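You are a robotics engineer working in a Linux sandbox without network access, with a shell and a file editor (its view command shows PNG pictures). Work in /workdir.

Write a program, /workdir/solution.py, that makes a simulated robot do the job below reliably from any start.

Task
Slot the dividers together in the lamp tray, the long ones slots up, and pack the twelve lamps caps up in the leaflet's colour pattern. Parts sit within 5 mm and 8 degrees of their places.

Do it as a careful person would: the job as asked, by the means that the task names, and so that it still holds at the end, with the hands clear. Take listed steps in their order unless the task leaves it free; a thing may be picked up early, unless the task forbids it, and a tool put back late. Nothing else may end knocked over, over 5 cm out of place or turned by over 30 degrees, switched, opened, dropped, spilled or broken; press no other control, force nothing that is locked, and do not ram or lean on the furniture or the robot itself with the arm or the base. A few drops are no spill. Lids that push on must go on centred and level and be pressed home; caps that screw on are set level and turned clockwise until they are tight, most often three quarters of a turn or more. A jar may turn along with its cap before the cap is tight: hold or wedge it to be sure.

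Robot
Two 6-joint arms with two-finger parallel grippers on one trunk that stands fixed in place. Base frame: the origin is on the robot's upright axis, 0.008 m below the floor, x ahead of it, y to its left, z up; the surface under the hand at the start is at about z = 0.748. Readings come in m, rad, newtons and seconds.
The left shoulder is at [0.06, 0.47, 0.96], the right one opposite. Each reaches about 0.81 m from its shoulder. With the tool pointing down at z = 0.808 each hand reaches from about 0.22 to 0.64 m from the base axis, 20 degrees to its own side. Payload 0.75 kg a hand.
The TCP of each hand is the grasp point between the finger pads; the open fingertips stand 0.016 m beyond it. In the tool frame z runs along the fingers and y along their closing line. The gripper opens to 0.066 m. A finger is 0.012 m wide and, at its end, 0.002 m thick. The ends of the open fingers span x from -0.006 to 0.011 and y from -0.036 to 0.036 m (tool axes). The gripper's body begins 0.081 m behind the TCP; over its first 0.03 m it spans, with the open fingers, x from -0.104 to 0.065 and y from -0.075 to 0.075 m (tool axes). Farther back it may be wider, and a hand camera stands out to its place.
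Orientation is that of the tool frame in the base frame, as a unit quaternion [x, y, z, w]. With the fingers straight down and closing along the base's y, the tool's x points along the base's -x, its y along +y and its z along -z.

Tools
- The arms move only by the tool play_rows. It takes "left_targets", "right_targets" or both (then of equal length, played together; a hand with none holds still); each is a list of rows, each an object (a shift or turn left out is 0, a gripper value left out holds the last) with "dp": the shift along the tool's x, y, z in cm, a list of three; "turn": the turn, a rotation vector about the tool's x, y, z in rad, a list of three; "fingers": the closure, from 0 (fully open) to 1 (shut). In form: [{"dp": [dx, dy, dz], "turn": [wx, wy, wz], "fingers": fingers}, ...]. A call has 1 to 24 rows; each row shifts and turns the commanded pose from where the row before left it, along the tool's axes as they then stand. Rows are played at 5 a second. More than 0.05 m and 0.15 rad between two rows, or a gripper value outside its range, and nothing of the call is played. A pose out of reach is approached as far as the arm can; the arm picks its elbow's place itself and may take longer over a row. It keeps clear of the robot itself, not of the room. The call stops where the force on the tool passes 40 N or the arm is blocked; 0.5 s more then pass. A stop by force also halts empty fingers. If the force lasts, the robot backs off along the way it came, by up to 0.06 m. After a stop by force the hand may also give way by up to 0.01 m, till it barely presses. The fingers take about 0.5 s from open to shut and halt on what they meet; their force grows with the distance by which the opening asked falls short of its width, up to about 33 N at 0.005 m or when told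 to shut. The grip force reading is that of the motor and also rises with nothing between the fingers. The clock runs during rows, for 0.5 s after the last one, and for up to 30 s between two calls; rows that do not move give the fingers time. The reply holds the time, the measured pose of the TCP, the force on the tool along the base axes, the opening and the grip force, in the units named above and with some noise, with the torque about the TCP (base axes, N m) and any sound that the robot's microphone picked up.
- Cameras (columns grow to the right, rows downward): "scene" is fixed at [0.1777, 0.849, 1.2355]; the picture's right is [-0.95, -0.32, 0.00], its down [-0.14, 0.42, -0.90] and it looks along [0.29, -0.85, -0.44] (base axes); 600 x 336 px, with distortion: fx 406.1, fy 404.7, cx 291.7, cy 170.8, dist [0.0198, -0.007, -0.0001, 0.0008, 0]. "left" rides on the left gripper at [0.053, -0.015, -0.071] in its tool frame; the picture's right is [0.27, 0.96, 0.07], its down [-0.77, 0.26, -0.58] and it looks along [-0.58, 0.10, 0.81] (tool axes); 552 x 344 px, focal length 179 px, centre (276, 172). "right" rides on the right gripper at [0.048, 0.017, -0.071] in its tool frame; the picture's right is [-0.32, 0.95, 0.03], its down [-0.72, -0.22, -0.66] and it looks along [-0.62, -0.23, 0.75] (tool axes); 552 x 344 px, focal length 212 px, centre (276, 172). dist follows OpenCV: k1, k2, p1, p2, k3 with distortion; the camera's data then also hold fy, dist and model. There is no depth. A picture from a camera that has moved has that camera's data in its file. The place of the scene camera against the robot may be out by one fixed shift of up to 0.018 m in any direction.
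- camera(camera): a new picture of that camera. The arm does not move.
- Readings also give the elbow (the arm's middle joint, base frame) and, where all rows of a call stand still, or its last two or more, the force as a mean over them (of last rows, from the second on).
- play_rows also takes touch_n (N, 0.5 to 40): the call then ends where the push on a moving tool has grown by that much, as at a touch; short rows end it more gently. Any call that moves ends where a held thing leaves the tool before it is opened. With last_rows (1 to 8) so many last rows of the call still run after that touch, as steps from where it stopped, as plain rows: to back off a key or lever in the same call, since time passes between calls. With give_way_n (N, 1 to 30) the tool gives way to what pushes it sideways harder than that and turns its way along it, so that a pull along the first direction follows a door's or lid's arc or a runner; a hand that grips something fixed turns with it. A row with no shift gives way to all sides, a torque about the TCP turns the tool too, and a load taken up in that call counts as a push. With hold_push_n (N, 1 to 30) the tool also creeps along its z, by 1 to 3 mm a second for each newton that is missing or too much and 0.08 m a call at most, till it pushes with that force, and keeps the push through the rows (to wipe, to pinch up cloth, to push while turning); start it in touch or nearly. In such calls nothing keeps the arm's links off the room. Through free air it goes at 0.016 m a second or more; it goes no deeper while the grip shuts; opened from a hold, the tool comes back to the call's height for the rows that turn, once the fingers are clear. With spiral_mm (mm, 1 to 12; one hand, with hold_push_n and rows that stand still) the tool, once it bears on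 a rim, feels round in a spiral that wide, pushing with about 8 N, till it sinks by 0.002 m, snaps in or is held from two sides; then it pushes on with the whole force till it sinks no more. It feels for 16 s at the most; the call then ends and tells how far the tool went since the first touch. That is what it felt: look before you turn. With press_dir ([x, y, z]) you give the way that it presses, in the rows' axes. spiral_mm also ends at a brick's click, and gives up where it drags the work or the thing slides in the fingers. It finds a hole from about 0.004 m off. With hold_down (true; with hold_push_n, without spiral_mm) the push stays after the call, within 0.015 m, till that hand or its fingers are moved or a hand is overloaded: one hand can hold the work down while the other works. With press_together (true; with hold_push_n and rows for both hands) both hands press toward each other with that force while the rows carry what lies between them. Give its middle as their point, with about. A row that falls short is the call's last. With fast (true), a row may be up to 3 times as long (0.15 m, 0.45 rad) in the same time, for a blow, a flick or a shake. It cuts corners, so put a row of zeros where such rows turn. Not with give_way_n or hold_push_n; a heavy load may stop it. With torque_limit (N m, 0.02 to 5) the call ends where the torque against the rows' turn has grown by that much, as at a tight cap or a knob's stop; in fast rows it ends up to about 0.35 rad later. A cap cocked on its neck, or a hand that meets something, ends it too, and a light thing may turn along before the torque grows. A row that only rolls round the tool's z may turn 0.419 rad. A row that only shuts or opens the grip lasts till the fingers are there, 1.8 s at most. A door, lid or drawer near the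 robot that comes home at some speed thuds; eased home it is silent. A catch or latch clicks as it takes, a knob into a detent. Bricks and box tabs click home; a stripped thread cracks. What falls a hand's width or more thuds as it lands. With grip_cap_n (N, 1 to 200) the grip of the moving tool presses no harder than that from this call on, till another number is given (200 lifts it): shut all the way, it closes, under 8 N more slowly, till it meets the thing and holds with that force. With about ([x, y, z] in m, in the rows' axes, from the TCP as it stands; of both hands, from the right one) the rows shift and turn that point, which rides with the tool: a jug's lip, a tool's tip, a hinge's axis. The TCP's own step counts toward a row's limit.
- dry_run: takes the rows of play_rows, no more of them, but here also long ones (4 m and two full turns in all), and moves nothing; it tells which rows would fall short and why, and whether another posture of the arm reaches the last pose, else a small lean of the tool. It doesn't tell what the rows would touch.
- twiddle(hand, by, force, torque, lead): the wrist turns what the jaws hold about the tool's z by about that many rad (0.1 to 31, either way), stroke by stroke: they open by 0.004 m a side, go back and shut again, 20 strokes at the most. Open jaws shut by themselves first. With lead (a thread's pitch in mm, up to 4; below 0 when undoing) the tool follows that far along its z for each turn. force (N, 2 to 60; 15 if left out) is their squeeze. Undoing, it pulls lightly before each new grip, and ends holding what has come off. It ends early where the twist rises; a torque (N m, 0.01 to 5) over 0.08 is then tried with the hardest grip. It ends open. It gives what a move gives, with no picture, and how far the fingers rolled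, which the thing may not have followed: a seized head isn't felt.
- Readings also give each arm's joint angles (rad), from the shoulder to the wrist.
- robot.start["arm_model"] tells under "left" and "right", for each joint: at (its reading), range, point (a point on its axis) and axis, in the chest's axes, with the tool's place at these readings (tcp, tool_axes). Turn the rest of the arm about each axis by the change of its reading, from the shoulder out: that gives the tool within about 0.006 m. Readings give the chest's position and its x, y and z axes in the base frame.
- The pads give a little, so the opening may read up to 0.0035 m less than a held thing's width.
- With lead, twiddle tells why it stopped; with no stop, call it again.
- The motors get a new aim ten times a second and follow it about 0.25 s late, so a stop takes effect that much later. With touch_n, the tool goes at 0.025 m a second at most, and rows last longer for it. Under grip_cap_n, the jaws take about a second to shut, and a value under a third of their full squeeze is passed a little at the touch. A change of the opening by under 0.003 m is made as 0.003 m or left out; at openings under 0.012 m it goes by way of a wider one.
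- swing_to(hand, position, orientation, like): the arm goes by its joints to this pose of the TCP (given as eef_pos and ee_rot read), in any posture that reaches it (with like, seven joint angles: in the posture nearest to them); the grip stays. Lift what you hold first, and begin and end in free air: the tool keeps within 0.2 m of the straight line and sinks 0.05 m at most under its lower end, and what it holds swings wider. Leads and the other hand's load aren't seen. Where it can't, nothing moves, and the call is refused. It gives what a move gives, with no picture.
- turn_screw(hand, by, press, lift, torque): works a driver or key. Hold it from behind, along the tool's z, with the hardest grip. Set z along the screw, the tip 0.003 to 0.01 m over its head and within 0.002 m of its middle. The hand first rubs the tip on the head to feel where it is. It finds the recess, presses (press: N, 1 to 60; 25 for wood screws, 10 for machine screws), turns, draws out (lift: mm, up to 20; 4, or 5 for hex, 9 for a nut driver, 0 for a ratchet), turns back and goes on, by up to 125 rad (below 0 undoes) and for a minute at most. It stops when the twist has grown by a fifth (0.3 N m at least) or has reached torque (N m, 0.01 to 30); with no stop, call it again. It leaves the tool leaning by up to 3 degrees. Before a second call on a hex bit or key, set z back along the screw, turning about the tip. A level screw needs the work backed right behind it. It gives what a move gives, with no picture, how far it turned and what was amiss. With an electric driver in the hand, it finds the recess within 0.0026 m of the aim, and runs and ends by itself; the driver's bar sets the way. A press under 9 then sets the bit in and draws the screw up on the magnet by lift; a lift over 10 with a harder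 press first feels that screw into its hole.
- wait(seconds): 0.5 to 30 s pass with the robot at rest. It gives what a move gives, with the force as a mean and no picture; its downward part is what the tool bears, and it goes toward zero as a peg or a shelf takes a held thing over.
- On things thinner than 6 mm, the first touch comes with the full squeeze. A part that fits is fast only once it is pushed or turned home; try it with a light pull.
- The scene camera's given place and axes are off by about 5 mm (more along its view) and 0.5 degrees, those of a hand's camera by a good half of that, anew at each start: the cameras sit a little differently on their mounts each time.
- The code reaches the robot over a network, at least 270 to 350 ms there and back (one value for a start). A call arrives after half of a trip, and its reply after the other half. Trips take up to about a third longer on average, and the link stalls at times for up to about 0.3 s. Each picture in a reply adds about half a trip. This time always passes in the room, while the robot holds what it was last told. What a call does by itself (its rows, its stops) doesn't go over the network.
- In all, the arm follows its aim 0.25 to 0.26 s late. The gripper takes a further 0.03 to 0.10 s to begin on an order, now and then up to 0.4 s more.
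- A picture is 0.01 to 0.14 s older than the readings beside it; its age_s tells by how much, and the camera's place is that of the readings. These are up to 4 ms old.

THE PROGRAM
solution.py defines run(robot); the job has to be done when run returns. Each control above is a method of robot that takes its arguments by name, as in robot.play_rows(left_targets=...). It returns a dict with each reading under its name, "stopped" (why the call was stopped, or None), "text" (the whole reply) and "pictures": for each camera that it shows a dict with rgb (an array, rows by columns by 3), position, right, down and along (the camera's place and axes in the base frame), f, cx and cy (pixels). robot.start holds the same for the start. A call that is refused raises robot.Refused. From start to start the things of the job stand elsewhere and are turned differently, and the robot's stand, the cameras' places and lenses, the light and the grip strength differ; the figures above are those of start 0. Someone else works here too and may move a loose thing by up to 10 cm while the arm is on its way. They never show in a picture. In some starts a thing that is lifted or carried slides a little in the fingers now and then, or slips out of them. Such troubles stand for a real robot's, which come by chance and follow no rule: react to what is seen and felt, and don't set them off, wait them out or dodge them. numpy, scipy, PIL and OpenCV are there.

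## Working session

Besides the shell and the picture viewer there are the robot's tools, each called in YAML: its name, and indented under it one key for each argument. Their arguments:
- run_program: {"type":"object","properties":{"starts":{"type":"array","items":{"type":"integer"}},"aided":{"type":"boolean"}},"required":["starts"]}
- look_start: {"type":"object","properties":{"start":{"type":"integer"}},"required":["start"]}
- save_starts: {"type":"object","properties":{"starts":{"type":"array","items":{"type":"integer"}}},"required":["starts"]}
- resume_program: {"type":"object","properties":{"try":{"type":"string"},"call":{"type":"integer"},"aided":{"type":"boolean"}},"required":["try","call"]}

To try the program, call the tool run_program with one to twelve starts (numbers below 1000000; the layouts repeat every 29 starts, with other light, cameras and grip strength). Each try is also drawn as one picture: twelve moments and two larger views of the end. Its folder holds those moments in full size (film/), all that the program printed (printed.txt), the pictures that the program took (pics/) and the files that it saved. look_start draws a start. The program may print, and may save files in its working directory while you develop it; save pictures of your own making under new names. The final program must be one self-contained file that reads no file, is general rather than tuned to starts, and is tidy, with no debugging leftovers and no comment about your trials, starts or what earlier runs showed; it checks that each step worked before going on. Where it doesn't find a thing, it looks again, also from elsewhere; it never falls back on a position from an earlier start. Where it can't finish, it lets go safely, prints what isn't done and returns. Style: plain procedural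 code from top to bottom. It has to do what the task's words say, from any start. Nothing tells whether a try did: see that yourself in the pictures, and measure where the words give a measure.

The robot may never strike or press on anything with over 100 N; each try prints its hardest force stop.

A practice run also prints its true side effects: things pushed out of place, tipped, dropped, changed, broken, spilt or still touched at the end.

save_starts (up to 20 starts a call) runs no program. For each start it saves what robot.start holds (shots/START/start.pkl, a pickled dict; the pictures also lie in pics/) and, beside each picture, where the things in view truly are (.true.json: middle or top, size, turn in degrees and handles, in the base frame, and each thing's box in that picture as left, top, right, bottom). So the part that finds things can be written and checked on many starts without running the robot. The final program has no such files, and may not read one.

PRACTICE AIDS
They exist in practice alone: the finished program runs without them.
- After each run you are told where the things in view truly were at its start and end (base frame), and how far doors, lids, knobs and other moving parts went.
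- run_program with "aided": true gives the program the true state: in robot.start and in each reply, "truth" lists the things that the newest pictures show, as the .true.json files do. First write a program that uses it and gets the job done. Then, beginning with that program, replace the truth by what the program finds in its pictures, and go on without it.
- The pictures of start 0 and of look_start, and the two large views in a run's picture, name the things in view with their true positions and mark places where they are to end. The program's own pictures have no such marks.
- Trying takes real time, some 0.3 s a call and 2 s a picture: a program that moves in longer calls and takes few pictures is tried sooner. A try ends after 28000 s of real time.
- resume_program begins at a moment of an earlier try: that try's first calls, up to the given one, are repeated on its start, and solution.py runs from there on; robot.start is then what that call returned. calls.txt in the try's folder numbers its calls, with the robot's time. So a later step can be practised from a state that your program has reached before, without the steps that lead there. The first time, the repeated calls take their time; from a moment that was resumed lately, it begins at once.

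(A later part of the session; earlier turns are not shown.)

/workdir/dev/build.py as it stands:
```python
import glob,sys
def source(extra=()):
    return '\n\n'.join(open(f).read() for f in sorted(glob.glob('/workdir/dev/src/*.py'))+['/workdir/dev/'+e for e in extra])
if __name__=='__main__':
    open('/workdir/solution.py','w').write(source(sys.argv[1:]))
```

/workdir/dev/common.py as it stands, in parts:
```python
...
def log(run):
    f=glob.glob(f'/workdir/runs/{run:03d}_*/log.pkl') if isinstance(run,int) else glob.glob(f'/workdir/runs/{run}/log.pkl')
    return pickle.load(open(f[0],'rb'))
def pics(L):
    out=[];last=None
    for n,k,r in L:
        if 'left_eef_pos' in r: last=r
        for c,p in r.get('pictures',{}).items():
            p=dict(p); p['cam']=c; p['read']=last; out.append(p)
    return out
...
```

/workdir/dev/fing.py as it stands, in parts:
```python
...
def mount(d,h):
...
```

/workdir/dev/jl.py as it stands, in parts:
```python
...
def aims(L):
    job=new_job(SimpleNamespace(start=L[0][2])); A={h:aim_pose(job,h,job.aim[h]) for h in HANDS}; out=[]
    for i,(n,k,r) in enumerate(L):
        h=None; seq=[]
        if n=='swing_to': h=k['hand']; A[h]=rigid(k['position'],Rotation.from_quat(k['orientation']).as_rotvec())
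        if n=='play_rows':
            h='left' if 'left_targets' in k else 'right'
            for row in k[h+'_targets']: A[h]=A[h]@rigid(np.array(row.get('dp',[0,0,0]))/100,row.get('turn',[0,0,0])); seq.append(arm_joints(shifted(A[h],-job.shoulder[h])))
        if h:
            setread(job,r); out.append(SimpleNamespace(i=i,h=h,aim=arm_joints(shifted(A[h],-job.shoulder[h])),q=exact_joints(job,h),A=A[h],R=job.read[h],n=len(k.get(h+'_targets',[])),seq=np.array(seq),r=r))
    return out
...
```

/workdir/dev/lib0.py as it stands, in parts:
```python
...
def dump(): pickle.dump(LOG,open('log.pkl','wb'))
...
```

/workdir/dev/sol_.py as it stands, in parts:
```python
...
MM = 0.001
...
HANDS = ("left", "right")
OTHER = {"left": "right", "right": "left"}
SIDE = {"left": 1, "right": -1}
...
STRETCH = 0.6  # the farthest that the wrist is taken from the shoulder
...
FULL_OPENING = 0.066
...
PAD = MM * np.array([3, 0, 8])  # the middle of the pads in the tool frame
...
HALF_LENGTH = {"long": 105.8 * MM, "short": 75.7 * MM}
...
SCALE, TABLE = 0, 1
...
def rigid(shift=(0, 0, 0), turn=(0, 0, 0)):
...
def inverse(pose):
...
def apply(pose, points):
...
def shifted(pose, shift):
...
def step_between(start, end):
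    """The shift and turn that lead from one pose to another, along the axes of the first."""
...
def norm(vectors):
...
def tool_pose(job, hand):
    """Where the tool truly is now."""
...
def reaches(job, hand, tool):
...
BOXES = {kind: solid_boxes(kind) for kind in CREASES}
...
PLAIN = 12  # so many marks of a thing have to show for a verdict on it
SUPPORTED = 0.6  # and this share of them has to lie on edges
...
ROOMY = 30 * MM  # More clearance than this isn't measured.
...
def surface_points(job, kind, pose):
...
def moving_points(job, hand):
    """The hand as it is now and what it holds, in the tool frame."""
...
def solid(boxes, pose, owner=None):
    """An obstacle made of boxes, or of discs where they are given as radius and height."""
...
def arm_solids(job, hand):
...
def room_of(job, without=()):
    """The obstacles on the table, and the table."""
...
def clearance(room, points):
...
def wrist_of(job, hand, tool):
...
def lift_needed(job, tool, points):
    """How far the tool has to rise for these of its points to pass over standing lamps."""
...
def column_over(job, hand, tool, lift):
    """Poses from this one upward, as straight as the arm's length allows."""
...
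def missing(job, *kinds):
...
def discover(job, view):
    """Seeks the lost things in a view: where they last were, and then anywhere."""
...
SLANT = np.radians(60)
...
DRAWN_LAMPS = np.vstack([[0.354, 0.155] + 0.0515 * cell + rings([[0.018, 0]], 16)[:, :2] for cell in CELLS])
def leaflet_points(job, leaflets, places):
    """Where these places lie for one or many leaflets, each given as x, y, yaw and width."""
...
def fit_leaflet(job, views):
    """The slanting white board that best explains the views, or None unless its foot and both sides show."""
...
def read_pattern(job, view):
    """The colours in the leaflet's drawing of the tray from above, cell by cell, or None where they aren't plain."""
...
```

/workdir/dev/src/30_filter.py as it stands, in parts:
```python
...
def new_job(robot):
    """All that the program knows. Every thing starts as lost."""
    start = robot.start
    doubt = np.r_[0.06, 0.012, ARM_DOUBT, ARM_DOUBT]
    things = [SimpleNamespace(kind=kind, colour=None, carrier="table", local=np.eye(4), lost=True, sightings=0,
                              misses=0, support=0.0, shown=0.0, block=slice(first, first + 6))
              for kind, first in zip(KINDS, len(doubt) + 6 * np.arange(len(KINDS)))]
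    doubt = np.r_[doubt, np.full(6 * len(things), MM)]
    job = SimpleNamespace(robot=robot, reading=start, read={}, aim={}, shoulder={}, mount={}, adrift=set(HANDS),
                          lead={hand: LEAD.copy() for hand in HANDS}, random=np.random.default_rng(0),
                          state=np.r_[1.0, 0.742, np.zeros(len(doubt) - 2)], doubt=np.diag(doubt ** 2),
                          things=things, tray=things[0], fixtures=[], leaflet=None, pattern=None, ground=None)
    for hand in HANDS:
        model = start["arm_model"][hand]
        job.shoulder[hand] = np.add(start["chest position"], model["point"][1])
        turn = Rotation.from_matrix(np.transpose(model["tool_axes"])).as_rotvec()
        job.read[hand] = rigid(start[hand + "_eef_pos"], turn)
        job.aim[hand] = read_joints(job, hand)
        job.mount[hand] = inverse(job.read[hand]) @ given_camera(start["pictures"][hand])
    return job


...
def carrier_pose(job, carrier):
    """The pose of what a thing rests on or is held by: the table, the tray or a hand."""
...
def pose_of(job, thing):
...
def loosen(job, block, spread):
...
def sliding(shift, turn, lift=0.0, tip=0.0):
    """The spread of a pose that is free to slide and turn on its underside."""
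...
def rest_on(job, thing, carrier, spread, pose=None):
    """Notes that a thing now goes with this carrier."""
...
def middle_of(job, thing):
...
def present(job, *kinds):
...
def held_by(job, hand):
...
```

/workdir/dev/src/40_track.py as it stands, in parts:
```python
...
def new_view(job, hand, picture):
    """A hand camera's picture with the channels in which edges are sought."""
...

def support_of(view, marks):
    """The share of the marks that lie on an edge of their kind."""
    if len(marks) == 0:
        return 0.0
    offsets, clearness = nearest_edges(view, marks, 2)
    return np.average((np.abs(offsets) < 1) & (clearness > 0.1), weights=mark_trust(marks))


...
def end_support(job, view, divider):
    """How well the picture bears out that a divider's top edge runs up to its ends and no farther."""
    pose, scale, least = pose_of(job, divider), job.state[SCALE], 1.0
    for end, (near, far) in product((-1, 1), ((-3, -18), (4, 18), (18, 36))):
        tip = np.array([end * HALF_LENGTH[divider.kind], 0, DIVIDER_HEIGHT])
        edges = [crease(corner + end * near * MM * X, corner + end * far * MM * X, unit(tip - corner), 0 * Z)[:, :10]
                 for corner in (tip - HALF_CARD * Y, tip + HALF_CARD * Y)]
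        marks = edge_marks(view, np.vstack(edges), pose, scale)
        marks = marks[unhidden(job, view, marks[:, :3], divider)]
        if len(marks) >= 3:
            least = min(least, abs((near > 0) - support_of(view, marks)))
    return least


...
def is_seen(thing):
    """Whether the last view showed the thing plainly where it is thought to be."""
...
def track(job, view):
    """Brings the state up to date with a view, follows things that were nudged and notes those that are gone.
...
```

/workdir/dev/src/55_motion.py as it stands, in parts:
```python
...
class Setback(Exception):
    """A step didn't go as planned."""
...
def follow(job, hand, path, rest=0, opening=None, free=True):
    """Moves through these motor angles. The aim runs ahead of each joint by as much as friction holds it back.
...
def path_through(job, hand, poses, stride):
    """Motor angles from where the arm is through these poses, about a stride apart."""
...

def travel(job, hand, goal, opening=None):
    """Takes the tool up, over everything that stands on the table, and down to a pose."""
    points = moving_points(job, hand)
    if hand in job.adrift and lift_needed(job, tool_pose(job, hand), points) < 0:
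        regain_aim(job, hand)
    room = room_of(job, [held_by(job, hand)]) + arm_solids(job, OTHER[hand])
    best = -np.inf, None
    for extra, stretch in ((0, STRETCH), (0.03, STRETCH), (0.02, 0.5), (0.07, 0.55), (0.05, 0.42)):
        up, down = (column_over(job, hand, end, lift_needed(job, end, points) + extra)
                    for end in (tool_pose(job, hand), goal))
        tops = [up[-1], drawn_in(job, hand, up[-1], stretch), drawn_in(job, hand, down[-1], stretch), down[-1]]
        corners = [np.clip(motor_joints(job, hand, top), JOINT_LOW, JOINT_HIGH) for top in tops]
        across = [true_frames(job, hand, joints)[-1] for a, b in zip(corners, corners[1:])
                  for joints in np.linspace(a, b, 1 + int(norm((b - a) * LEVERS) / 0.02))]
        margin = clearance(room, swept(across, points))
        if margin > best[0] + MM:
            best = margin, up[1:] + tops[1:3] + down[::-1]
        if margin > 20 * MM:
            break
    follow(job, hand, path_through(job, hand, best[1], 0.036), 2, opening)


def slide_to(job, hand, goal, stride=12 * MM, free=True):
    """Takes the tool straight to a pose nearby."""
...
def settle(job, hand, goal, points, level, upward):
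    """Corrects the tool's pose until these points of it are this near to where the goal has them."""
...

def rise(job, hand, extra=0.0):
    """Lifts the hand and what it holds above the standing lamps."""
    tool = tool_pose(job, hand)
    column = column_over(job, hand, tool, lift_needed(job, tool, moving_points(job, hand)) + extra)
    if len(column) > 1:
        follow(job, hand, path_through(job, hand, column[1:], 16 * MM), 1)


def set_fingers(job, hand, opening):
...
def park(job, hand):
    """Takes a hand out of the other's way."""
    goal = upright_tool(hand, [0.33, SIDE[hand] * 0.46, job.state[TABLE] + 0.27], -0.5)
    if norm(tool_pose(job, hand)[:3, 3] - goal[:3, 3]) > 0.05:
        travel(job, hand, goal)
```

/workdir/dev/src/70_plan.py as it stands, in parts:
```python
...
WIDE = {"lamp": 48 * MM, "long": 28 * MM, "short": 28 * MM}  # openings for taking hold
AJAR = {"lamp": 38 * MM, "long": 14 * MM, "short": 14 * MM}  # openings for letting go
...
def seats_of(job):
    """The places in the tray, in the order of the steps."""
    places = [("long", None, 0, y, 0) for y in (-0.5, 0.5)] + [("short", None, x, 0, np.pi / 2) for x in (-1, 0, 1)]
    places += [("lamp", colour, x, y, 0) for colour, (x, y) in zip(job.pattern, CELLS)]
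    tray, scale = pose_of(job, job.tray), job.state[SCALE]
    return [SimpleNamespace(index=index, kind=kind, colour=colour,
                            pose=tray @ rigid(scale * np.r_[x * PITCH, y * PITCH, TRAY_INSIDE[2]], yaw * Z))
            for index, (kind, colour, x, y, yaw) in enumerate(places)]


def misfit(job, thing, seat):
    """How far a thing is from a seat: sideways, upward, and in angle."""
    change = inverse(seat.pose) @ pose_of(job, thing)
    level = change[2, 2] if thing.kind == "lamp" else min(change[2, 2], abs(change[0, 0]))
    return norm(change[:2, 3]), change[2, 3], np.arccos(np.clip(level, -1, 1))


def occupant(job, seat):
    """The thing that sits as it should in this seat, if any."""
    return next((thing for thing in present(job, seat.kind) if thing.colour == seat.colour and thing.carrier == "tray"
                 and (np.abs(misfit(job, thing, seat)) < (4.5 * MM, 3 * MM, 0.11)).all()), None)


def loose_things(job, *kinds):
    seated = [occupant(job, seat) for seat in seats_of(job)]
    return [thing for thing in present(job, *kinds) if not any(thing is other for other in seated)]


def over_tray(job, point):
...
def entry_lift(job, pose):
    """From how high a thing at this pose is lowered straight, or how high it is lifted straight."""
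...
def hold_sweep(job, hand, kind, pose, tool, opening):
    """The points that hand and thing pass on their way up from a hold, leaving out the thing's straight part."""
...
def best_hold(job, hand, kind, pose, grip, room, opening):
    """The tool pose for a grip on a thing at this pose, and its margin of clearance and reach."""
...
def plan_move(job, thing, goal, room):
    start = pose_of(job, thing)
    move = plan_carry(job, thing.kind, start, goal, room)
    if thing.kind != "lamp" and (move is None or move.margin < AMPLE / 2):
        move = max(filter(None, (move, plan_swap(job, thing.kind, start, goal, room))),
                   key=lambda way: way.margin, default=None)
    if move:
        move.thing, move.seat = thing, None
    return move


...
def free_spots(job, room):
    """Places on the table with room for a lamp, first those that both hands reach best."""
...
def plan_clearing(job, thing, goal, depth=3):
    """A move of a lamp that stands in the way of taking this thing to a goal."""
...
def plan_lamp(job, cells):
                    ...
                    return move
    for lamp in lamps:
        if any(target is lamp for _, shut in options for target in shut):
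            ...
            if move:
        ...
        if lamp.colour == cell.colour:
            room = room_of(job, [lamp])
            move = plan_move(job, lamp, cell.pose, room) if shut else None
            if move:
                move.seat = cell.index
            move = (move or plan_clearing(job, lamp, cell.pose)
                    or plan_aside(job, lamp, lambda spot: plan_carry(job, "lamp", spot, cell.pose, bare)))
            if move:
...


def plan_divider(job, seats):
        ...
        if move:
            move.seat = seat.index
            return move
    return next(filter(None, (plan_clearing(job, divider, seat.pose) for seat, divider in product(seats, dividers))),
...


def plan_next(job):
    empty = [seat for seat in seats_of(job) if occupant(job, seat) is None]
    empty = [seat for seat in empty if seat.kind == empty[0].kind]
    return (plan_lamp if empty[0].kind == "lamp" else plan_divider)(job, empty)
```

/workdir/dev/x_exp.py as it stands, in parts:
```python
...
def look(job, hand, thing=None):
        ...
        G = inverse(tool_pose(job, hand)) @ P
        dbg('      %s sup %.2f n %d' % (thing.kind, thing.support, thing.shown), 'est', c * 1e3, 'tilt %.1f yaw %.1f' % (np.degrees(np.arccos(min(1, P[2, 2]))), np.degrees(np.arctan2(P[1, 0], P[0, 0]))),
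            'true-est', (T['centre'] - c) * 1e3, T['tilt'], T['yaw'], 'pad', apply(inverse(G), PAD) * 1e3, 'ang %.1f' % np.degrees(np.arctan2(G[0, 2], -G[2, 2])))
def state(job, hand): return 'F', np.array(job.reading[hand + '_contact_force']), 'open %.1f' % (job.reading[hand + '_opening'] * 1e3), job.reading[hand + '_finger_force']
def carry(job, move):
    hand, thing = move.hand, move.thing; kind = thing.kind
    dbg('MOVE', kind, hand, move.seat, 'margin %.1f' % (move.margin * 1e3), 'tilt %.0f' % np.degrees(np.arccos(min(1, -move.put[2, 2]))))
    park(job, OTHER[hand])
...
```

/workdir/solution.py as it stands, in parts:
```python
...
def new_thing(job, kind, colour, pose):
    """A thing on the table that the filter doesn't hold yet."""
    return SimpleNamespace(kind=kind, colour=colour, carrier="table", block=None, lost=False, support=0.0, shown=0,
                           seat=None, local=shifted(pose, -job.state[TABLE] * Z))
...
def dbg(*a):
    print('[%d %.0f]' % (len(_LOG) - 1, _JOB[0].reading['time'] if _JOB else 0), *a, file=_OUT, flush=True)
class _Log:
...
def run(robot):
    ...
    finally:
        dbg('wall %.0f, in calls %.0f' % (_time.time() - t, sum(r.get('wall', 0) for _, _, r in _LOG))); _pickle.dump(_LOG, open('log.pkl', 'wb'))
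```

View /workdir/view/a.png

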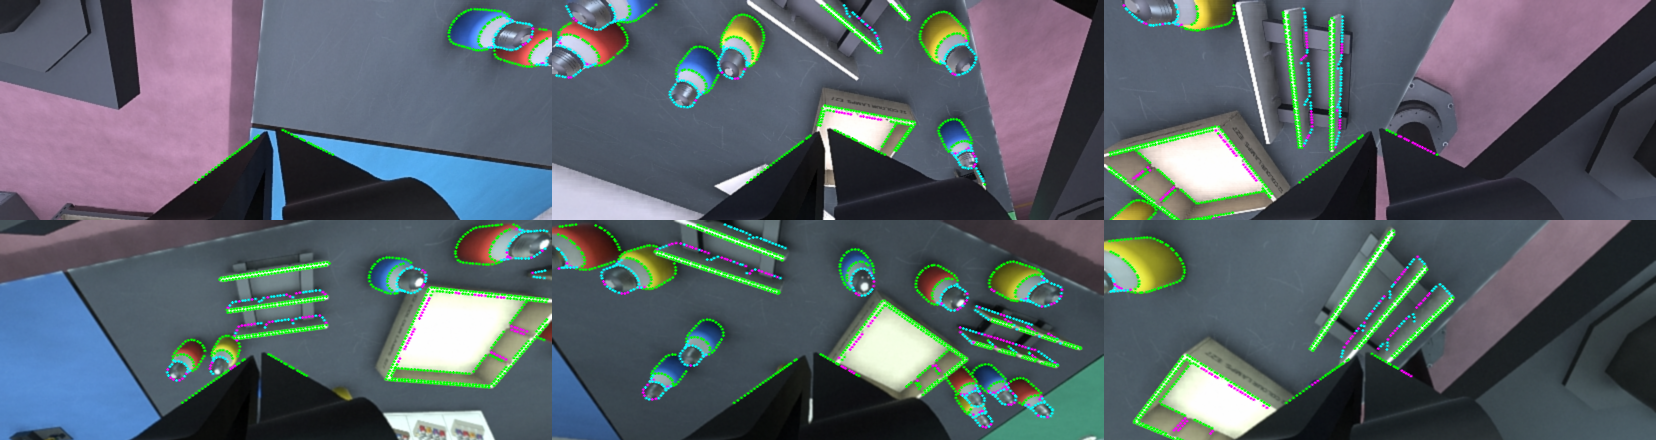

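```bash
cd /workdir/dev; python3 - <<'E'
s=open('src/40_track.py').read()
s=s.replace('''def support_of(view, marks):''','''def support_of(view, marks, least=0.1):''').replace("(clearness > 0.1), weights","(clearness > least), weights")
s=s.replace("least = min(least, abs((near > 0) - support_of(view, marks)))","least = min(least, 1 - support_of(view, marks, 0.95) if near > 0 else support_of(view, marks))")
open('src/40_track.py','w').write(s)
s=open('src/70_plan.py').read()
s=s.replace("move.thing, move.seat = thing, None","move.thing = thing")
s=s.replace('''                if move:
                    move.seat = cell.index
                    return move
''','''                if move:
                    return move
''')
s=s.replace('''            room = room_of(job, [lamp])
            move = plan_move(job, lamp, cell.pose, room) if shut else None
            if move:
                move.seat = cell.index
            move = (move or plan_clearing(job, lamp, cell.pose)
''','''            move = (shut and plan_move(job, lamp, cell.pose, room_of(job, [lamp])) or plan_clearing(job, lamp, cell.pose)
''')
s=s.replace('''            move.seat = seat.index
''','')
s=s.replace("SimpleNamespace(index=index, kind=kind, colour=colour,","SimpleNamespace(kind=kind, colour=colour,").replace("for index, (kind, colour, x, y, yaw) in enumerate(places)]","for kind, colour, x, y, yaw in places]")
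s=s.replace('''def plan_next(job):
    empty = [seat for seat in seats_of(job) if occupant(job, seat) is None]
    empty = [seat for seat in empty if seat.kind == empty[0].kind]
''','''def plan_next(job):
    empty = [seat for seat in empty_seats(job) if seat.kind == empty_seats(job)[0].kind]
''')
s=s.replace('''def loose_things(''','''def empty_seats(job):
    return [seat for seat in seats_of(job) if occupant(job, seat) is None]


def loose_things(''')
open('src/70_plan.py','w').write(s)
s=open('src/30_filter.py').read()
s=s.replace("leaflet=None, pattern=None, ground=None)","leaflet=None, pattern=None, ground=None,\n                          searches=0)")
open('src/30_filter.py','w').write(s)
E
cat > src/80_look.py <<'E'
# ---------------------------------------------------------------- looking around

SIGHT = 0.25  # the angle between the tool's z and the middle of what the camera sees past the fingertips
SURVEY = (  # for the left hand: the point looked at, heading, angle from straight down, distance
    (0.44, 0.02, -0.6, 0.4, 0.42), (0.34, 0.28, 0.0, 0.2, 0.42), (0.56, 0.44, 0.2, 0.45, 0.42),
    (0.60, 0.12, -0.2, 0.65, 0.45), (0.46, 0.16, -1.3, 0.5, 0.38), (0.36, 0.38, -2.2, 0.3, 0.34))


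def look(job, hand):
    view = new_view(job, hand, job.robot.camera(camera=hand)["pictures"][hand])
    if track(job, view):
        discover(job, view)
    return view


def viewing_pose(job, hand, point, heading, slant, distance):
    tool = rigid(turn=heading * Z) @ rigid(turn=(np.pi + SIGHT - slant) * Y)
    sight = apply(tool, np.array([-np.sin(SIGHT), 0, np.cos(SIGHT)]))
    return shifted(tool, point - distance * sight - apply(tool, job.mount[hand][:3, 3]))


def bearing(job, hand, point):
    return np.arctan2(*(point - job.shoulder[hand])[1::-1])


def look_at(job, hand, point, heading, slant, distance):
    """Looks at a point from about this direction and distance. None where the hand has no room for that."""
    load, points = held_by(job, hand), moving_points(job, hand)
    room = room_of(job, [load]) + arm_solids(job, OTHER[hand])
    changes = product((0, -0.4, 0.4, -0.8, 0.8), (0, 0.15, 0.3, 0.45, 0.6, -0.15, -0.3), (0, 0.05, 0.1, -0.05))
    for turn, lean, back in sorted(changes, key=lambda change: norm(np.multiply(change, (1, 1.5, 6)))):
        pose = viewing_pose(job, hand, point, heading + turn, slant + lean, distance + back)
        if (norm(wrist_of(job, hand, pose)) < STRETCH - 0.015 and reaches(job, hand, pose)
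                and lift_needed(job, pose, points) < 0 and (job.leaflet is not None or pose[0, 3] < 0.56)
                and clearance(room, apply(pose, points)) >= ROOMY):
            travel(job, hand, pose, None if load else FULL_OPENING)
            return look(job, hand)
    return None


def inspect(job, point, hand=None, swerve=0.0, slant=0.25, distance=0.3):
    """Looks at a point from above, with the nearer hand unless one is named."""
    hand = hand or HANDS[int(point[1] < 0)]
    park(job, OTHER[hand])
    return look_at(job, hand, point, bearing(job, hand, point) + swerve, slant, distance)


def search(job):
    """Looks from ever new places until each thing has been seen twice: around where it was, and anywhere."""
    for tries in range(30):
        doubtful = [thing for thing in job.things if thing.lost or thing.sightings < 2]
        if not doubtful:
            return
        thing = doubtful[tries % len(doubtful)]
        place = job.random.uniform([0.22, -0.62], [0.72, 0.62])
        if (thing.sightings or not thing.lost) and (tries < 4 or tries % 3 == 0):
            place = middle_of(job, thing)[:2] + thing.lost * min(0.03 * tries, 0.1) * job.random.normal(size=2)
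        inspect(job, np.r_[place, job.state[TABLE] + 0.04], swerve=job.random.uniform(-0.9, 0.9), distance=0.36)
    job.searches += 1


def study_leaflet(job):
    """Finds the leaflet and reads its pattern until two pictures agree."""
    views, readings = [], []
    for tries in range(12):
        if job.leaflet is None:
            point = np.array([0.68, (-1) ** (tries + 1) * (0.12, 0.3, 0.02)[tries // 2 % 3], job.state[TABLE]])
            views += filter(None, [inspect(job, point, swerve=0.3 * np.sign(point[1]), slant=0.75, distance=0.48)])
            job.leaflet = fit_leaflet(job, views) if len(views) > 1 else None
            continue
        x, y, yaw, width = job.leaflet
        board = rigid([x, y, job.state[TABLE]], yaw * Z) @ rigid(turn=(np.pi / 2 - SLANT) * Y)
        job.fixtures = [solid(width * np.array([[[0, -0.5, 0], [0.3, 0.5, 0.707]]]), board)]
        drawing = leaflet_points(job, job.leaflet, DRAWN_LAMPS).mean(0)
        view = inspect(job, drawing, swerve=job.random.uniform(-0.3, 0.3), slant=job.random.uniform(0.5, 0.8))
        pattern = view and read_pattern(job, view)
        if pattern and pattern in readings:
            return pattern
        readings.append(pattern)
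    job.leaflet, job.fixtures = None, []
    raise Setback("the leaflet's pattern couldn't be read")


def survey(job):
    """Finds the things, the racks under the dividers and the pattern, and learns the errors of both arms."""
    for hand in HANDS:
        park(job, OTHER[hand])
        for x, y, heading, slant, distance in SURVEY:
            look_at(job, hand, np.array([x, SIDE[hand] * y, job.state[TABLE]]), SIDE[hand] * heading, slant, distance)
    search(job)
    if missing(job):
        raise Setback("not found: " + ", ".join(thing.kind for thing in missing(job)))
    job.pattern = study_leaflet(job)
    if job.tray.local[0, 1] < 0:
        rest_on(job, job.tray, "table", sliding(0.5 * MM, 0.005), pose_of(job, job.tray) @ rigid(turn=np.pi * Z))
    for divider in present(job, "long", "short"):
        corner = np.array([0.7 * HALF_LENGTH[divider.kind], 26 * MM, 20 * MM]) * job.state[SCALE]
        job.fixtures.append(solid(np.array([[-corner, corner]]), pose_of(job, divider)))
    points = np.vstack([surface_points(job, thing.kind, pose_of(job, thing)) for thing in present(job, *BOXES)]
                       + [middle_of(job, lamp) for lamp in present(job, "lamp")])
    job.ground = cv2.convexHull(np.float32(points[:, :2] / MM))
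E
cat > src/85_steps.py <<'E'
# ---------------------------------------------------------------- taking and putting

def name_of(thing):
    return f"{thing.colour} lamp" if thing.kind == "lamp" else f"{thing.kind} divider"


def has_hold(job, hand):
    return job.reading[hand + "_opening"] > 1.2 * MM and job.reading[hand + "_finger_force"] > 3


def check_hold(job, hand, thing):
    if not has_hold(job, hand):
        raise Setback(f"the {name_of(thing)} isn't in the {hand} hand")


def close_in(job, hand, thing, grip, approach):
    """Brings the open fingers around a thing by way of a stop this far off, and shuts them on it."""
    start = middle_of(job, thing)
    for offset, level, upward in ((approach, 3 * MM, 8 * MM), (0 * Z, 1.2 * MM, 2.5 * MM)):
        slide_to(job, hand, shifted(pose_of(job, thing) @ grip, offset))
        look(job, hand)
        if thing.lost or thing.misses or norm(middle_of(job, thing) - start) > 8 * MM:
            raise Setback(f"the {name_of(thing)} isn't where it was")
        settle(job, hand, shifted(pose_of(job, thing) @ grip, offset), PAD[None], level, upward)
    set_fingers(job, hand, 0)
    check_hold(job, hand, thing)
    rest_on(job, thing, hand, sliding(MM, 0.02, MM, 0.02))


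def take(job, move):
    hand, thing = move.hand, move.thing
    start, grip = middle_of(job, thing), inverse(pose_of(job, thing)) @ move.take
    park(job, OTHER[hand])
    if move.take[2, 0] < -0.25:  # The camera hangs under the tool and won't see the thing from above.
        inspect(job, start, hand)
    else:
        travel(job, hand, hovering(job, hand, move.take), WIDE[thing.kind])
        look(job, hand)
    for swerve in (0.5, -0.5):
        if not thing.lost and not is_seen(thing):
            inspect(job, start, hand, swerve)
    thing.lost = not is_seen(thing)
    if thing.lost or norm(middle_of(job, thing) - start) > 8 * MM:
        raise Setback(f"the {name_of(thing)} isn't where it was")
    pose = pose_of(job, thing)
    if clearance(room_of(job, [thing]), hold_sweep(job, hand, thing.kind, pose, pose @ grip, WIDE[thing.kind])) < MM:
        raise Setback(f"something is in the way of the {name_of(thing)}")
    travel(job, hand, hovering(job, hand, pose @ grip), WIDE[thing.kind])
    close_in(job, hand, thing, grip, 32 * MM * Z)
    look(job, hand)
    rise(job, hand)
    check_hold(job, hand, thing)
    look(job, hand)


def hand_over(job, move):
    giver, taker, thing = move.hand, move.last_hand, move.thing
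    pose, grip = move.swap
    travel(job, giver, pose @ inverse(thing.local))
    travel(job, taker, pose_of(job, thing) @ grip @ rigid(-0.06 * Z), WIDE[thing.kind])
    check_hold(job, giver, thing)
    look(job, giver)
    look(job, taker)
    close_in(job, taker, thing, grip, -28 * MM * tool_pose(job, taker)[:3, 2])
    set_fingers(job, giver, WIDE[thing.kind])
    slide_to(job, giver, tool_pose(job, giver) @ rigid(-0.06 * Z))
    park(job, giver)
    check_hold(job, taker, thing)
    look(job, taker)


def putting_pose(job, thing, place, height=0.0):
    """The tool's pose that holds a thing this high over a place, as thing and place are known now."""
    return shifted(carrier_pose(job, place.carrier) @ place.local @ inverse(thing.local), height * Z)


def feet_of(job, thing):
    """The ends of a held thing's underside, in the tool frame."""
    return apply(thing.local, np.outer([-1, 1], X) * HALF_LENGTH.get(thing.kind, 0) * job.state[SCALE])


def watch(job, hand, thing, place):
    """Looks at a held thing and its place, with the other hand too where the first doesn't see both."""
    check_hold(job, hand, thing)
    look(job, hand)
    unseen = [other for other in (thing, job.tray)[:1 + (place.carrier == "tray")] if not is_seen(other)]
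    point = pose_of(job, place)[:3, 3] + 0.08 * Z
    for swerve in (0, 0.5, -0.5):
        if unseen and look_at(job, OTHER[hand], point, bearing(job, OTHER[hand], point) + swerve, 0.9, 0.38):
            unseen = [other for other in unseen if not is_seen(other)]
    if unseen:
        raise Setback(f"the {name_of(thing)} or its place can't be seen")


def lower(job, hand, thing, place, entry):
    """Lowers a held thing step by step from this height. False where it is held up."""
    feet = feet_of(job, thing)
    for height in np.linspace(entry, -MM, 1 + int(entry / (15 * MM if thing.kind == "lamp" else 10 * MM)))[1:]:
        goal = putting_pose(job, thing, place, height)
        slide_to(job, hand, goal, 7 * MM, free=False)
        lag = (apply(tool_pose(job, hand), feet) - apply(goal, feet))[:, 2].mean()
        if lag > 9 * MM:
            return False
    if lag > 2.5 * MM:
        slide_to(job, hand, shifted(goal, -lag * Z), 7 * MM, free=False)
    return True


def put(job, hand, thing, goal):
    """Sets a held thing down at a goal and lets go. False, with the thing lifted again, where it doesn't go there."""
    carrier = "tray" if over_tray(job, goal[:3, 3]) else "table"
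    place = SimpleNamespace(carrier=carrier, local=inverse(carrier_pose(job, carrier)) @ goal)
    entry = entry_lift(job, goal)
    for _ in range(4):
        margin, tool = best_hold(job, hand, thing.kind, pose_of(job, place), inverse(thing.local),
                                 room_of(job, [thing]), AJAR[thing.kind])
        if margin < 0:
            break
        place.local = inverse(carrier_pose(job, carrier)) @ tool @ thing.local
        park(job, OTHER[hand])
        travel(job, hand, hovering(job, hand, tool))
        watch(job, hand, thing, place)
        if is_near(putting_pose(job, thing, place), tool, 8 * MM):
            slide_to(job, hand, putting_pose(job, thing, place, entry + 5 * MM))
            watch(job, hand, thing, place)
        if is_near(putting_pose(job, thing, place), tool, 8 * MM):
            settle(job, hand, putting_pose(job, thing, place, entry), feet_of(job, thing), 1.2 * MM, 5 * MM)
            down = lower(job, hand, thing, place, entry)
            check_hold(job, hand, thing)
            loosen(job, job.tray.block, sliding(1.5 * MM, 0.01))
            look(job, hand)
            if down and (np.abs(misfit(job, thing, pose_of(job, place))) < (6 * MM, 6 * MM, 0.12)).all():
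                set_fingers(job, hand, AJAR[thing.kind])
                rest_on(job, thing, carrier, sliding(1.5 * MM, 0.02, 1.5 * MM, 0.02), pose_of(job, place))
                look(job, hand)
                rise(job, hand)
                return True
        rise(job, hand)
        check_hold(job, hand, thing)
        look(job, hand)
    return False


def confirm(job, hand, thing):
    """Sees where a thing that was let go has come to rest."""
    look(job, hand)
    for swerve in (0, 0.7, -0.7):
        if not thing.lost and not is_seen(thing):
            inspect(job, middle_of(job, thing), hand, swerve)
    thing.lost = not is_seen(thing)


def carry(job, move):
    take(job, move)
    if move.swap:
        hand_over(job, move)
    if not put(job, move.last_hand, move.thing, move.goal):
        raise Setback(f"the {name_of(move.thing)} didn't go into its place")
    confirm(job, move.last_hand, move.thing)
E
cat > src/90_main.py <<'E'
# ---------------------------------------------------------------- the job

def free_hands(job):
    """Lifts the hands clear, and sets down what they still hold."""
    for hand in HANDS:
        thing = held_by(job, hand)
        if thing and not has_hold(job, hand):
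            rest_on(job, thing, "table", sliding(MM, 0.01))
            thing.lost = True
        if held_by(job, hand) is None and job.reading[hand + "_finger_force"] > 1:
            set_fingers(job, hand, min(job.reading[hand + "_opening"] + 14 * MM, FULL_OPENING))
        rise(job, hand)
    for hand in HANDS:
        thing = held_by(job, hand)
        if thing:
            if not any(put(job, hand, thing, spot) for spot in free_spots(job, room_of(job, [thing]))):
                raise Setback(f"there is no place for the {name_of(thing)}")
            confirm(job, hand, thing)


def next_step(job):
    """Does what the scene asks for next. False when nothing more can be done."""
    free_hands(job)
    if job.pattern is None:
        survey(job)
    if missing(job) and job.searches < 3:
        search(job)
    if not empty_seats(job):
        for hand in HANDS:
            inspect(job, middle_of(job, job.tray), hand)
        return bool(empty_seats(job))
    move = None if job.tray.lost else plan_next(job)
    if move:
        carry(job, move)
    return move is not None


def run(robot):
    job = new_job(robot)
    for _ in range(60):
        try:
            if not next_step(job):
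                break
        except (Setback, robot.Refused) as setback:
            print("Setback:", setback)
    try:
        free_hands(job)
        for hand in HANDS:
            park(job, hand)
    except (Setback, robot.Refused) as setback:
        print("Setback:", setback)
    if job.pattern is None or job.tray.lost:
        print("Not done: the tray, its parts or the pattern weren't found.")
    elif empty_seats(job):
        print("Not done. Not in place:", ", ".join(name_of(seat) for seat in empty_seats(job)))
    else:
        print("Done: the dividers are slotted together and the lamps stand in the leaflet's pattern.")
E
python3 - <<'E'
s=open('/workdir/dev/src/55_motion.py').read()
s=s.replace('''def travel(job, hand, goal, opening=None):
    """Takes the tool up, over everything that stands on the table, and down to a pose."""
''','''def is_near(pose, other, distance):
    step = step_between(pose, other)
    return norm(step[:3]) + 0.08 * norm(step[3:]) < distance


def hovering(job, hand, tool):
    """The pose over this one in which the hand and its load are above the standing lamps."""
    return column_over(job, hand, tool, lift_needed(job, tool, moving_points(job, hand)))[-1]


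def travel(job, hand, goal, opening=None):
    """Takes the tool up, over everything that stands on the table, and down to a pose."""
    if is_near(tool_pose(job, hand), goal, 15 * MM) and (
            opening is None or abs(job.reading[hand + "_opening"] - opening) < 3 * MM):
        return
''')
s=s.replace('''    column = column_over(job, hand, tool, lift_needed(job, tool, moving_points(job, hand)) + extra)
    if len(column) > 1:
        follow(job, hand, path_through(job, hand, column[1:], 16 * MM), 1)''','''    lift = lift_needed(job, tool, moving_points(job, hand))
    if lift > 10 * MM:
        follow(job, hand, path_through(job, hand, column_over(job, hand, tool, lift)[1:], 16 * MM), 1)''').replace("def rise(job, hand, extra=0.0):","def rise(job, hand):")
s=s.replace('''    if norm(tool_pose(job, hand)[:3, 3] - goal[:3, 3]) > 0.05:''','''    if not is_near(tool_pose(job, hand), goal, 0.06):''')
open('/workdir/dev/src/55_motion.py','w').write(s)
E
```

```text
(no output)
```

```bash
cd /workdir/dev; python3 - <<'E'
s=open('src/70_plan.py').read()
s=s.replace('''def misfit(job, thing, seat):
    """How far a thing is from a seat: sideways, upward, and in angle."""
    change = inverse(seat.pose) @ pose_of(job, thing)''','''def misfit(job, thing, pose):
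    """How far a thing is from a pose: sideways, upward, and in angle."""
    change = inverse(pose) @ pose_of(job, thing)''').replace("np.abs(misfit(job, thing, seat))","np.abs(misfit(job, thing, seat.pose))")
open('src/70_plan.py','w').write(s)
s=open('common.py').read()
s=s.replace("p=dict(p); p['cam']=c; p['read']=last; out.append(p)","p=dict(p); p['cam']=c; p['read']=last; p['call']=i; p['job']=r.get('job'); p['truth']=r.get('truth'); out.append(p)\n            if p['rgb'].ndim<3: p['rgb']=cv2.imdecode(p['rgb'],1)").replace("for n,k,r in L:","for i,(n,k,r) in enumerate(L):")
open('common.py','w').write(s)
E
cat > x_log.py <<'E'
import pickle as _pickle, time as _time, traceback as _tb
np.set_printoptions(suppress=True, linewidth=200, precision=1)
_N = [0, 0.0]; _OUT = open('out.txt', 'w'); _LOGF = open('log.pkl', 'wb'); _JOB = []; _CUR = [None, None]; _print = print
def dbg(*a):
    _print('[%d %.0f]' % (_N[0], _JOB[0].reading['time'] if _JOB else 0), *a, file=_OUT, flush=True)
def print(*a): _print('[%d]' % _N[0], *a); dbg('PRINT', *a)
class _Log:
    def __init__(s, robot): s.r = robot; s.start = robot.start; s.Refused = robot.Refused; _pickle.dump(('start', {}, robot.start), _LOGF)
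    def __getattr__(s, n):
        def f(**k):
            t = _time.time(); r = getattr(s.r, n)(**k); _N[0] += 1; _N[1] += _time.time() - t; e = dict(r)
            if n == 'camera':
                e['job'] = _pickle.dumps({a: b for a, b in vars(_JOB[0]).items() if a != 'robot'}); _CUR[1] = r.get('truth')
                e['pictures'] = {c: dict(p, rgb=cv2.imencode('.png', p['rgb'])[1]) for c, p in r['pictures'].items()}
            _pickle.dump((n, k, e), _LOGF); _LOGF.flush()
            snd = [(key, r[key]) for key in r if 'sound' in key or 'heard' in key]
            if r.get('stopped') or snd: dbg('   !!', r['stopped'], snd)
            return r
        return f
_new_job = new_job
def new_job(robot):
    _JOB.append(_new_job(robot)); return _JOB[0]
_settle = settle
def settle(job, hand, goal, points, level, upward):
    n = _N[0]; e0 = (apply(goal, points) - apply(tool_pose(job, hand), points)).mean(0) * 1e3
    _settle(job, hand, goal, points, level, upward)
    if _N[0] > n: dbg('   settle', _N[0] - n, e0, '->', (apply(goal, points) - apply(tool_pose(job, hand), points)).mean(0) * 1e3)
def _kind(n): return 'tray' if 'tray' in n else 'lamp' if 'lamp' in n else n.split()[0]
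_look = look
def look(job, hand):
    was = [t.lost for t in job.things]; t0 = _time.process_time(); view = _look(job, hand); th = _CUR[0]
    msg = ['  look', hand[0], _tb.extract_stack()[-2].name, '%.1fs' % (_time.process_time() - t0), 'o%.1f' % (view.opening * 1e3), 'tray %.2f/%d' % (job.tray.support, job.tray.shown)]
    if th is None: msg.append(''.join('%x' % len(present(job, k)) for k in ('tray', 'long', 'short', 'lamp')))
    else:
        P = pose_of(job, th); c = middle_of(job, th); G = inverse(tool_pose(job, th.carrier if th.carrier in HANDS else hand)) @ P
        msg += ['it %.2f/%d' % (th.support, th.shown), 'tilt %.1f' % np.degrees(np.arccos(min(1, P[2, 2]))), 'pad', apply(inverse(G), PAD) * 1e3, 'ang %.1f' % np.degrees(np.arctan2(G[0, 2], -G[2, 2]))]
        if _CUR[1]:
            T = min(_CUR[1], key=lambda t: norm(np.array(t['centre']) - c) + (_kind(t['name']) != th.kind)); msg += ['| true', (T['centre'] - c) * 1e3, T['tilt']]
    msg += ['%s#%d %s' % (t.kind, i, 'LOST' if t.lost else 'found') for i, t in enumerate(job.things) if t.lost != was[i] and job.pattern]
    msg += ['low#%d %.2f/%d' % (i, t.support, t.shown) for i, t in enumerate(job.things) if not t.lost and t.shown >= PLAIN and t.support < SUPPORTED]
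    dbg(*msg); return view
_carry = carry
def carry(job, move):
    _CUR[0] = move.thing
    dbg('MOVE', name_of(move.thing), '#%d' % [t is move.thing for t in job.things].index(True), move.hand, 'swap' if move.swap else '', 'margin %.1f' % (move.margin * 1e3), 'tilt %.0f' % (np.degrees(np.arccos(min(1, -move.put[2, 2]))) * np.sign(-move.put[2, 0])), move.take[:3, 3] * 1e3, move.put[:3, 3] * 1e3)
    _carry(job, move)
    dbg('END', min((np.array(misfit(job, move.thing, s.pose)) * [1e3, 1e3, 57.3] for s in seats_of(job) if s.kind == move.thing.kind), key=norm), 'tray', job.tray.local[:2, 3] * 1e3, 'empty', len(empty_seats(job)))
_slide = slide_to
def slide_to(job, hand, goal, stride=12 * MM, free=True):
    _slide(job, hand, goal, stride, free)
    if not free:
        f = feet_of(job, held_by(job, hand)) if held_by(job, hand) else PAD[None]
        dbg('   down', (apply(tool_pose(job, hand), f) - apply(goal, f)).mean(0) * 1e3, 'F', np.array(job.reading[hand + '_contact_force']))
_run = run
def run(robot):
    t = _time.time()
    try: _run(_Log(robot))
    except Exception: dbg(_tb.format_exc()); raise
    finally: dbg('wall %.0f, in calls %.0f' % (_time.time() - t, _N[1]))
E
python3 - <<'E'
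s=open('/workdir/dev/common.py').read()
s=s.replace("    return pickle.load(open(f[0],'rb'))\n","""    F=open(f[0],'rb'); L=[]
    while True:
        try: L.append(pickle.load(F))
        except Exception: break
    return L[0] if isinstance(L[0],list) else L
""")
open('/workdir/dev/common.py','w').write(s)
E
sed -i 's/for _ in range(60):/for _ in range(26):/' src/90_main.py
python3 build.py x_log.py; python3 -m pyflakes ../solution.py 2>&1 | head
```

```text
python3.13: No module named pyflakes
```

run_program:
  starts: [31,38]
  aided: true

```text
start 31: the program ran to its end; ended at 668 s after 317 calls; force stops 0; side effects: none; picture: runs/013_start31/film.png
truly, at the start (base frame, m): lamp tray middle [0.462, 0.041, 0.764], turned 169.0 degrees; long divider middle [0.311, 0.307, 0.772], turned -106.0 degrees; long divider middle [0.35, 0.296, 0.772], turned -106.0 degrees; short divider middle [0.285, -0.243, 0.772], turned 134.0 degrees; short divider middle [0.314, -0.215, 0.772], turned 134.0 degrees; short divider middle [0.343, -0.187, 0.772], turned 134.0 degrees; red lamp middle [0.256, -0.387, 0.79], turned -177.0 degrees; blue lamp middle [0.41, 0.459, 0.79], turned 98.0 degrees; yellow lamp middle [0.499, 0.242, 0.79], turned 25.0 degrees; red lamp middle [0.58, 0.233, 0.79], turned 77.0 degrees; blue lamp middle [0.387, -0.064, 0.79], turned 162.0 degrees; yellow lamp middle [0.56, 0.326, 0.79], turned 20.0 degrees; red lamp middle [0.294, -0.079, 0.79], turned -153.0 degrees; blue lamp middle [0.312, 0.143, 0.79], turned 141.0 degrees; yellow lamp middle [0.462, -0.476, 0.79], turned -66.0 degrees; red lamp middle [0.599, -0.357, 0.79], turned 159.0 degrees
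truly, at the end (base frame, m): lamp tray middle [0.459, 0.04, 0.764], turned 168.0 degrees; long divider middle [0.453, 0.015, 0.771], turned -12.0 degrees; long divider middle [0.464, 0.064, 0.771], turned -12.0 degrees; short divider middle [0.507, 0.029, 0.771], turned 78.0 degrees; short divider middle [0.458, 0.039, 0.771], turned 78.0 degrees; short divider middle [0.409, 0.049, 0.771], turned 78.0 degrees; red lamp middle [0.256, -0.387, 0.79], turned -177.0 degrees; blue lamp middle [0.41, 0.459, 0.79], turned 98.0 degrees; yellow lamp middle [0.499, 0.242, 0.79], turned 25.0 degrees; red lamp middle [0.58, 0.233, 0.79], turned 77.0 degrees; blue lamp middle [0.313, -0.041, 0.761], turned 53.0 degrees; yellow lamp middle [0.56, 0.326, 0.79], turned 20.0 degrees; red lamp middle [0.293, -0.081, 0.79], turned -154.0 degrees; blue lamp middle [0.312, 0.143, 0.79], turned 141.0 degrees; yellow lamp middle [0.462, -0.476, 0.79], turned -66.0 degrees; red lamp middle [0.599, -0.357, 0.79], turned 159.0 degrees
[190] Setback: the left arm stopped: stopped in row 6 (left hand): the held thing left the tool; the commanded pose is now the measured one
[200] Setback: the left arm stopped: out of reach
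[206] Setback: the left arm stopped: out of reach
[212] Setback: the left arm stopped: out of reach
[218] Setback: the left arm stopped: out of reach
[224] Setback: the left arm stopped: out of reach
[230] Setback: the left arm stopped: out of reach
[236] Setback: the left arm stopped: out of reach
[242] Setback: the left arm stopped: out of reach
[248] Setback: the left arm stopped: out of reach
[254] Setback: the left arm stopped: out of reach
[260] Setback: the left arm stopped: out of reach
[266] Setback: the left arm stopped: out of reach
[272] Setback: the left arm stopped: out of reach
[278] Setback: the left arm stopped: out of reach
[284] Setback: the left arm stopped: out of reach
[290] Setback: the left arm stopped: out of reach
[296] Setback: the left arm stopped: out of reach
[302] Setback: the left arm stopped: out of reach
[308] Setback: the left arm stopped: out of reach
[314] Setback: the left arm stopped: out of reach
[317] Not done. Not in place: yellow lamp, red lamp, blue lamp, yellow lamp, blue lamp, yellow lamp, red lamp, blue lamp, red lamp, blue lamp, yellow lamp, red lamp

start 38: the program ran to its end; ended at 985 s after 544 calls; force stops 0; side effects: none; picture: runs/013_start38/film.png
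truly, at the start (base frame, m): lamp tray middle [0.419, -0.127, 0.773], turned -103.0 degrees; long divider middle [0.394, 0.133, 0.781], turned -102.0 degrees; long divider middle [0.432, 0.124, 0.781], turned -102.0 degrees; short divider middle [0.285, -0.336, 0.781], turned 116.0 degrees; short divider middle [0.32, -0.318, 0.781], turned 116.0 degrees; short divider middle [0.355, -0.3, 0.781], turned 116.0 degrees; red lamp middle [0.44, -0.492, 0.799], turned 53.0 degrees; blue lamp middle [0.628, -0.064, 0.799], turned -87.0 degrees; yellow lamp middle [0.455, -0.321, 0.799], turned -173.0 degrees; red lamp middle [0.269, -0.131, 0.799], turned 73.0 degrees; blue lamp middle [0.399, -0.4, 0.799], turned -30.0 degrees; yellow lamp middle [0.67, 0.207, 0.799], turned 128.0 degrees; red lamp middle [0.316, 0.001, 0.799], turned -92.0 degrees; blue lamp middle [0.462, -0.55, 0.799], turned -122.0 degrees; yellow lamp middle [0.568, -0.423, 0.799], turned 157.0 degrees; red lamp middle [0.557, 0.107, 0.799], turned -79.0 degrees
truly, at the end (base frame, m): lamp tray middle [0.42, -0.126, 0.773], turned -103.0 degrees; long divider middle [0.443, -0.132, 0.78], turned -103.0 degrees; long divider middle [0.396, -0.121, 0.78], turned -103.0 degrees; short divider middle [0.43, -0.079, 0.78], turned -13.0 degrees; short divider middle [0.419, -0.127, 0.78], turned -13.0 degrees; short divider middle [0.409, -0.174, 0.78], turned -13.0 degrees; red lamp middle [0.355, -0.187, 0.803], turned 88.0 degrees; blue lamp middle [0.436, -0.054, 0.803], turned -129.0 degrees; yellow lamp middle [0.366, -0.139, 0.803], turned -166.0 degrees; red lamp middle [0.413, -0.149, 0.803], turned -152.0 degrees; blue lamp middle [0.404, -0.198, 0.803], turned -7.0 degrees; yellow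 lamp middle [0.427, -0.103, 0.803], turned 86.0 degrees; red lamp middle [0.391, -0.044, 0.803], turned -119.0 degrees; blue lamp middle [0.462, -0.161, 0.803], turned -74.0 degrees; yellow lamp middle [0.453, -0.208, 0.803], turned -154.0 degrees; red lamp middle [0.475, -0.113, 0.803], turned -21.0 degrees
[265] Setback: the red lamp isn't where it was
[271] Setback: the red lamp isn't where it was
[544] Done: the dividers are slotted together and the lamps stand in the leaflet's pattern.
```

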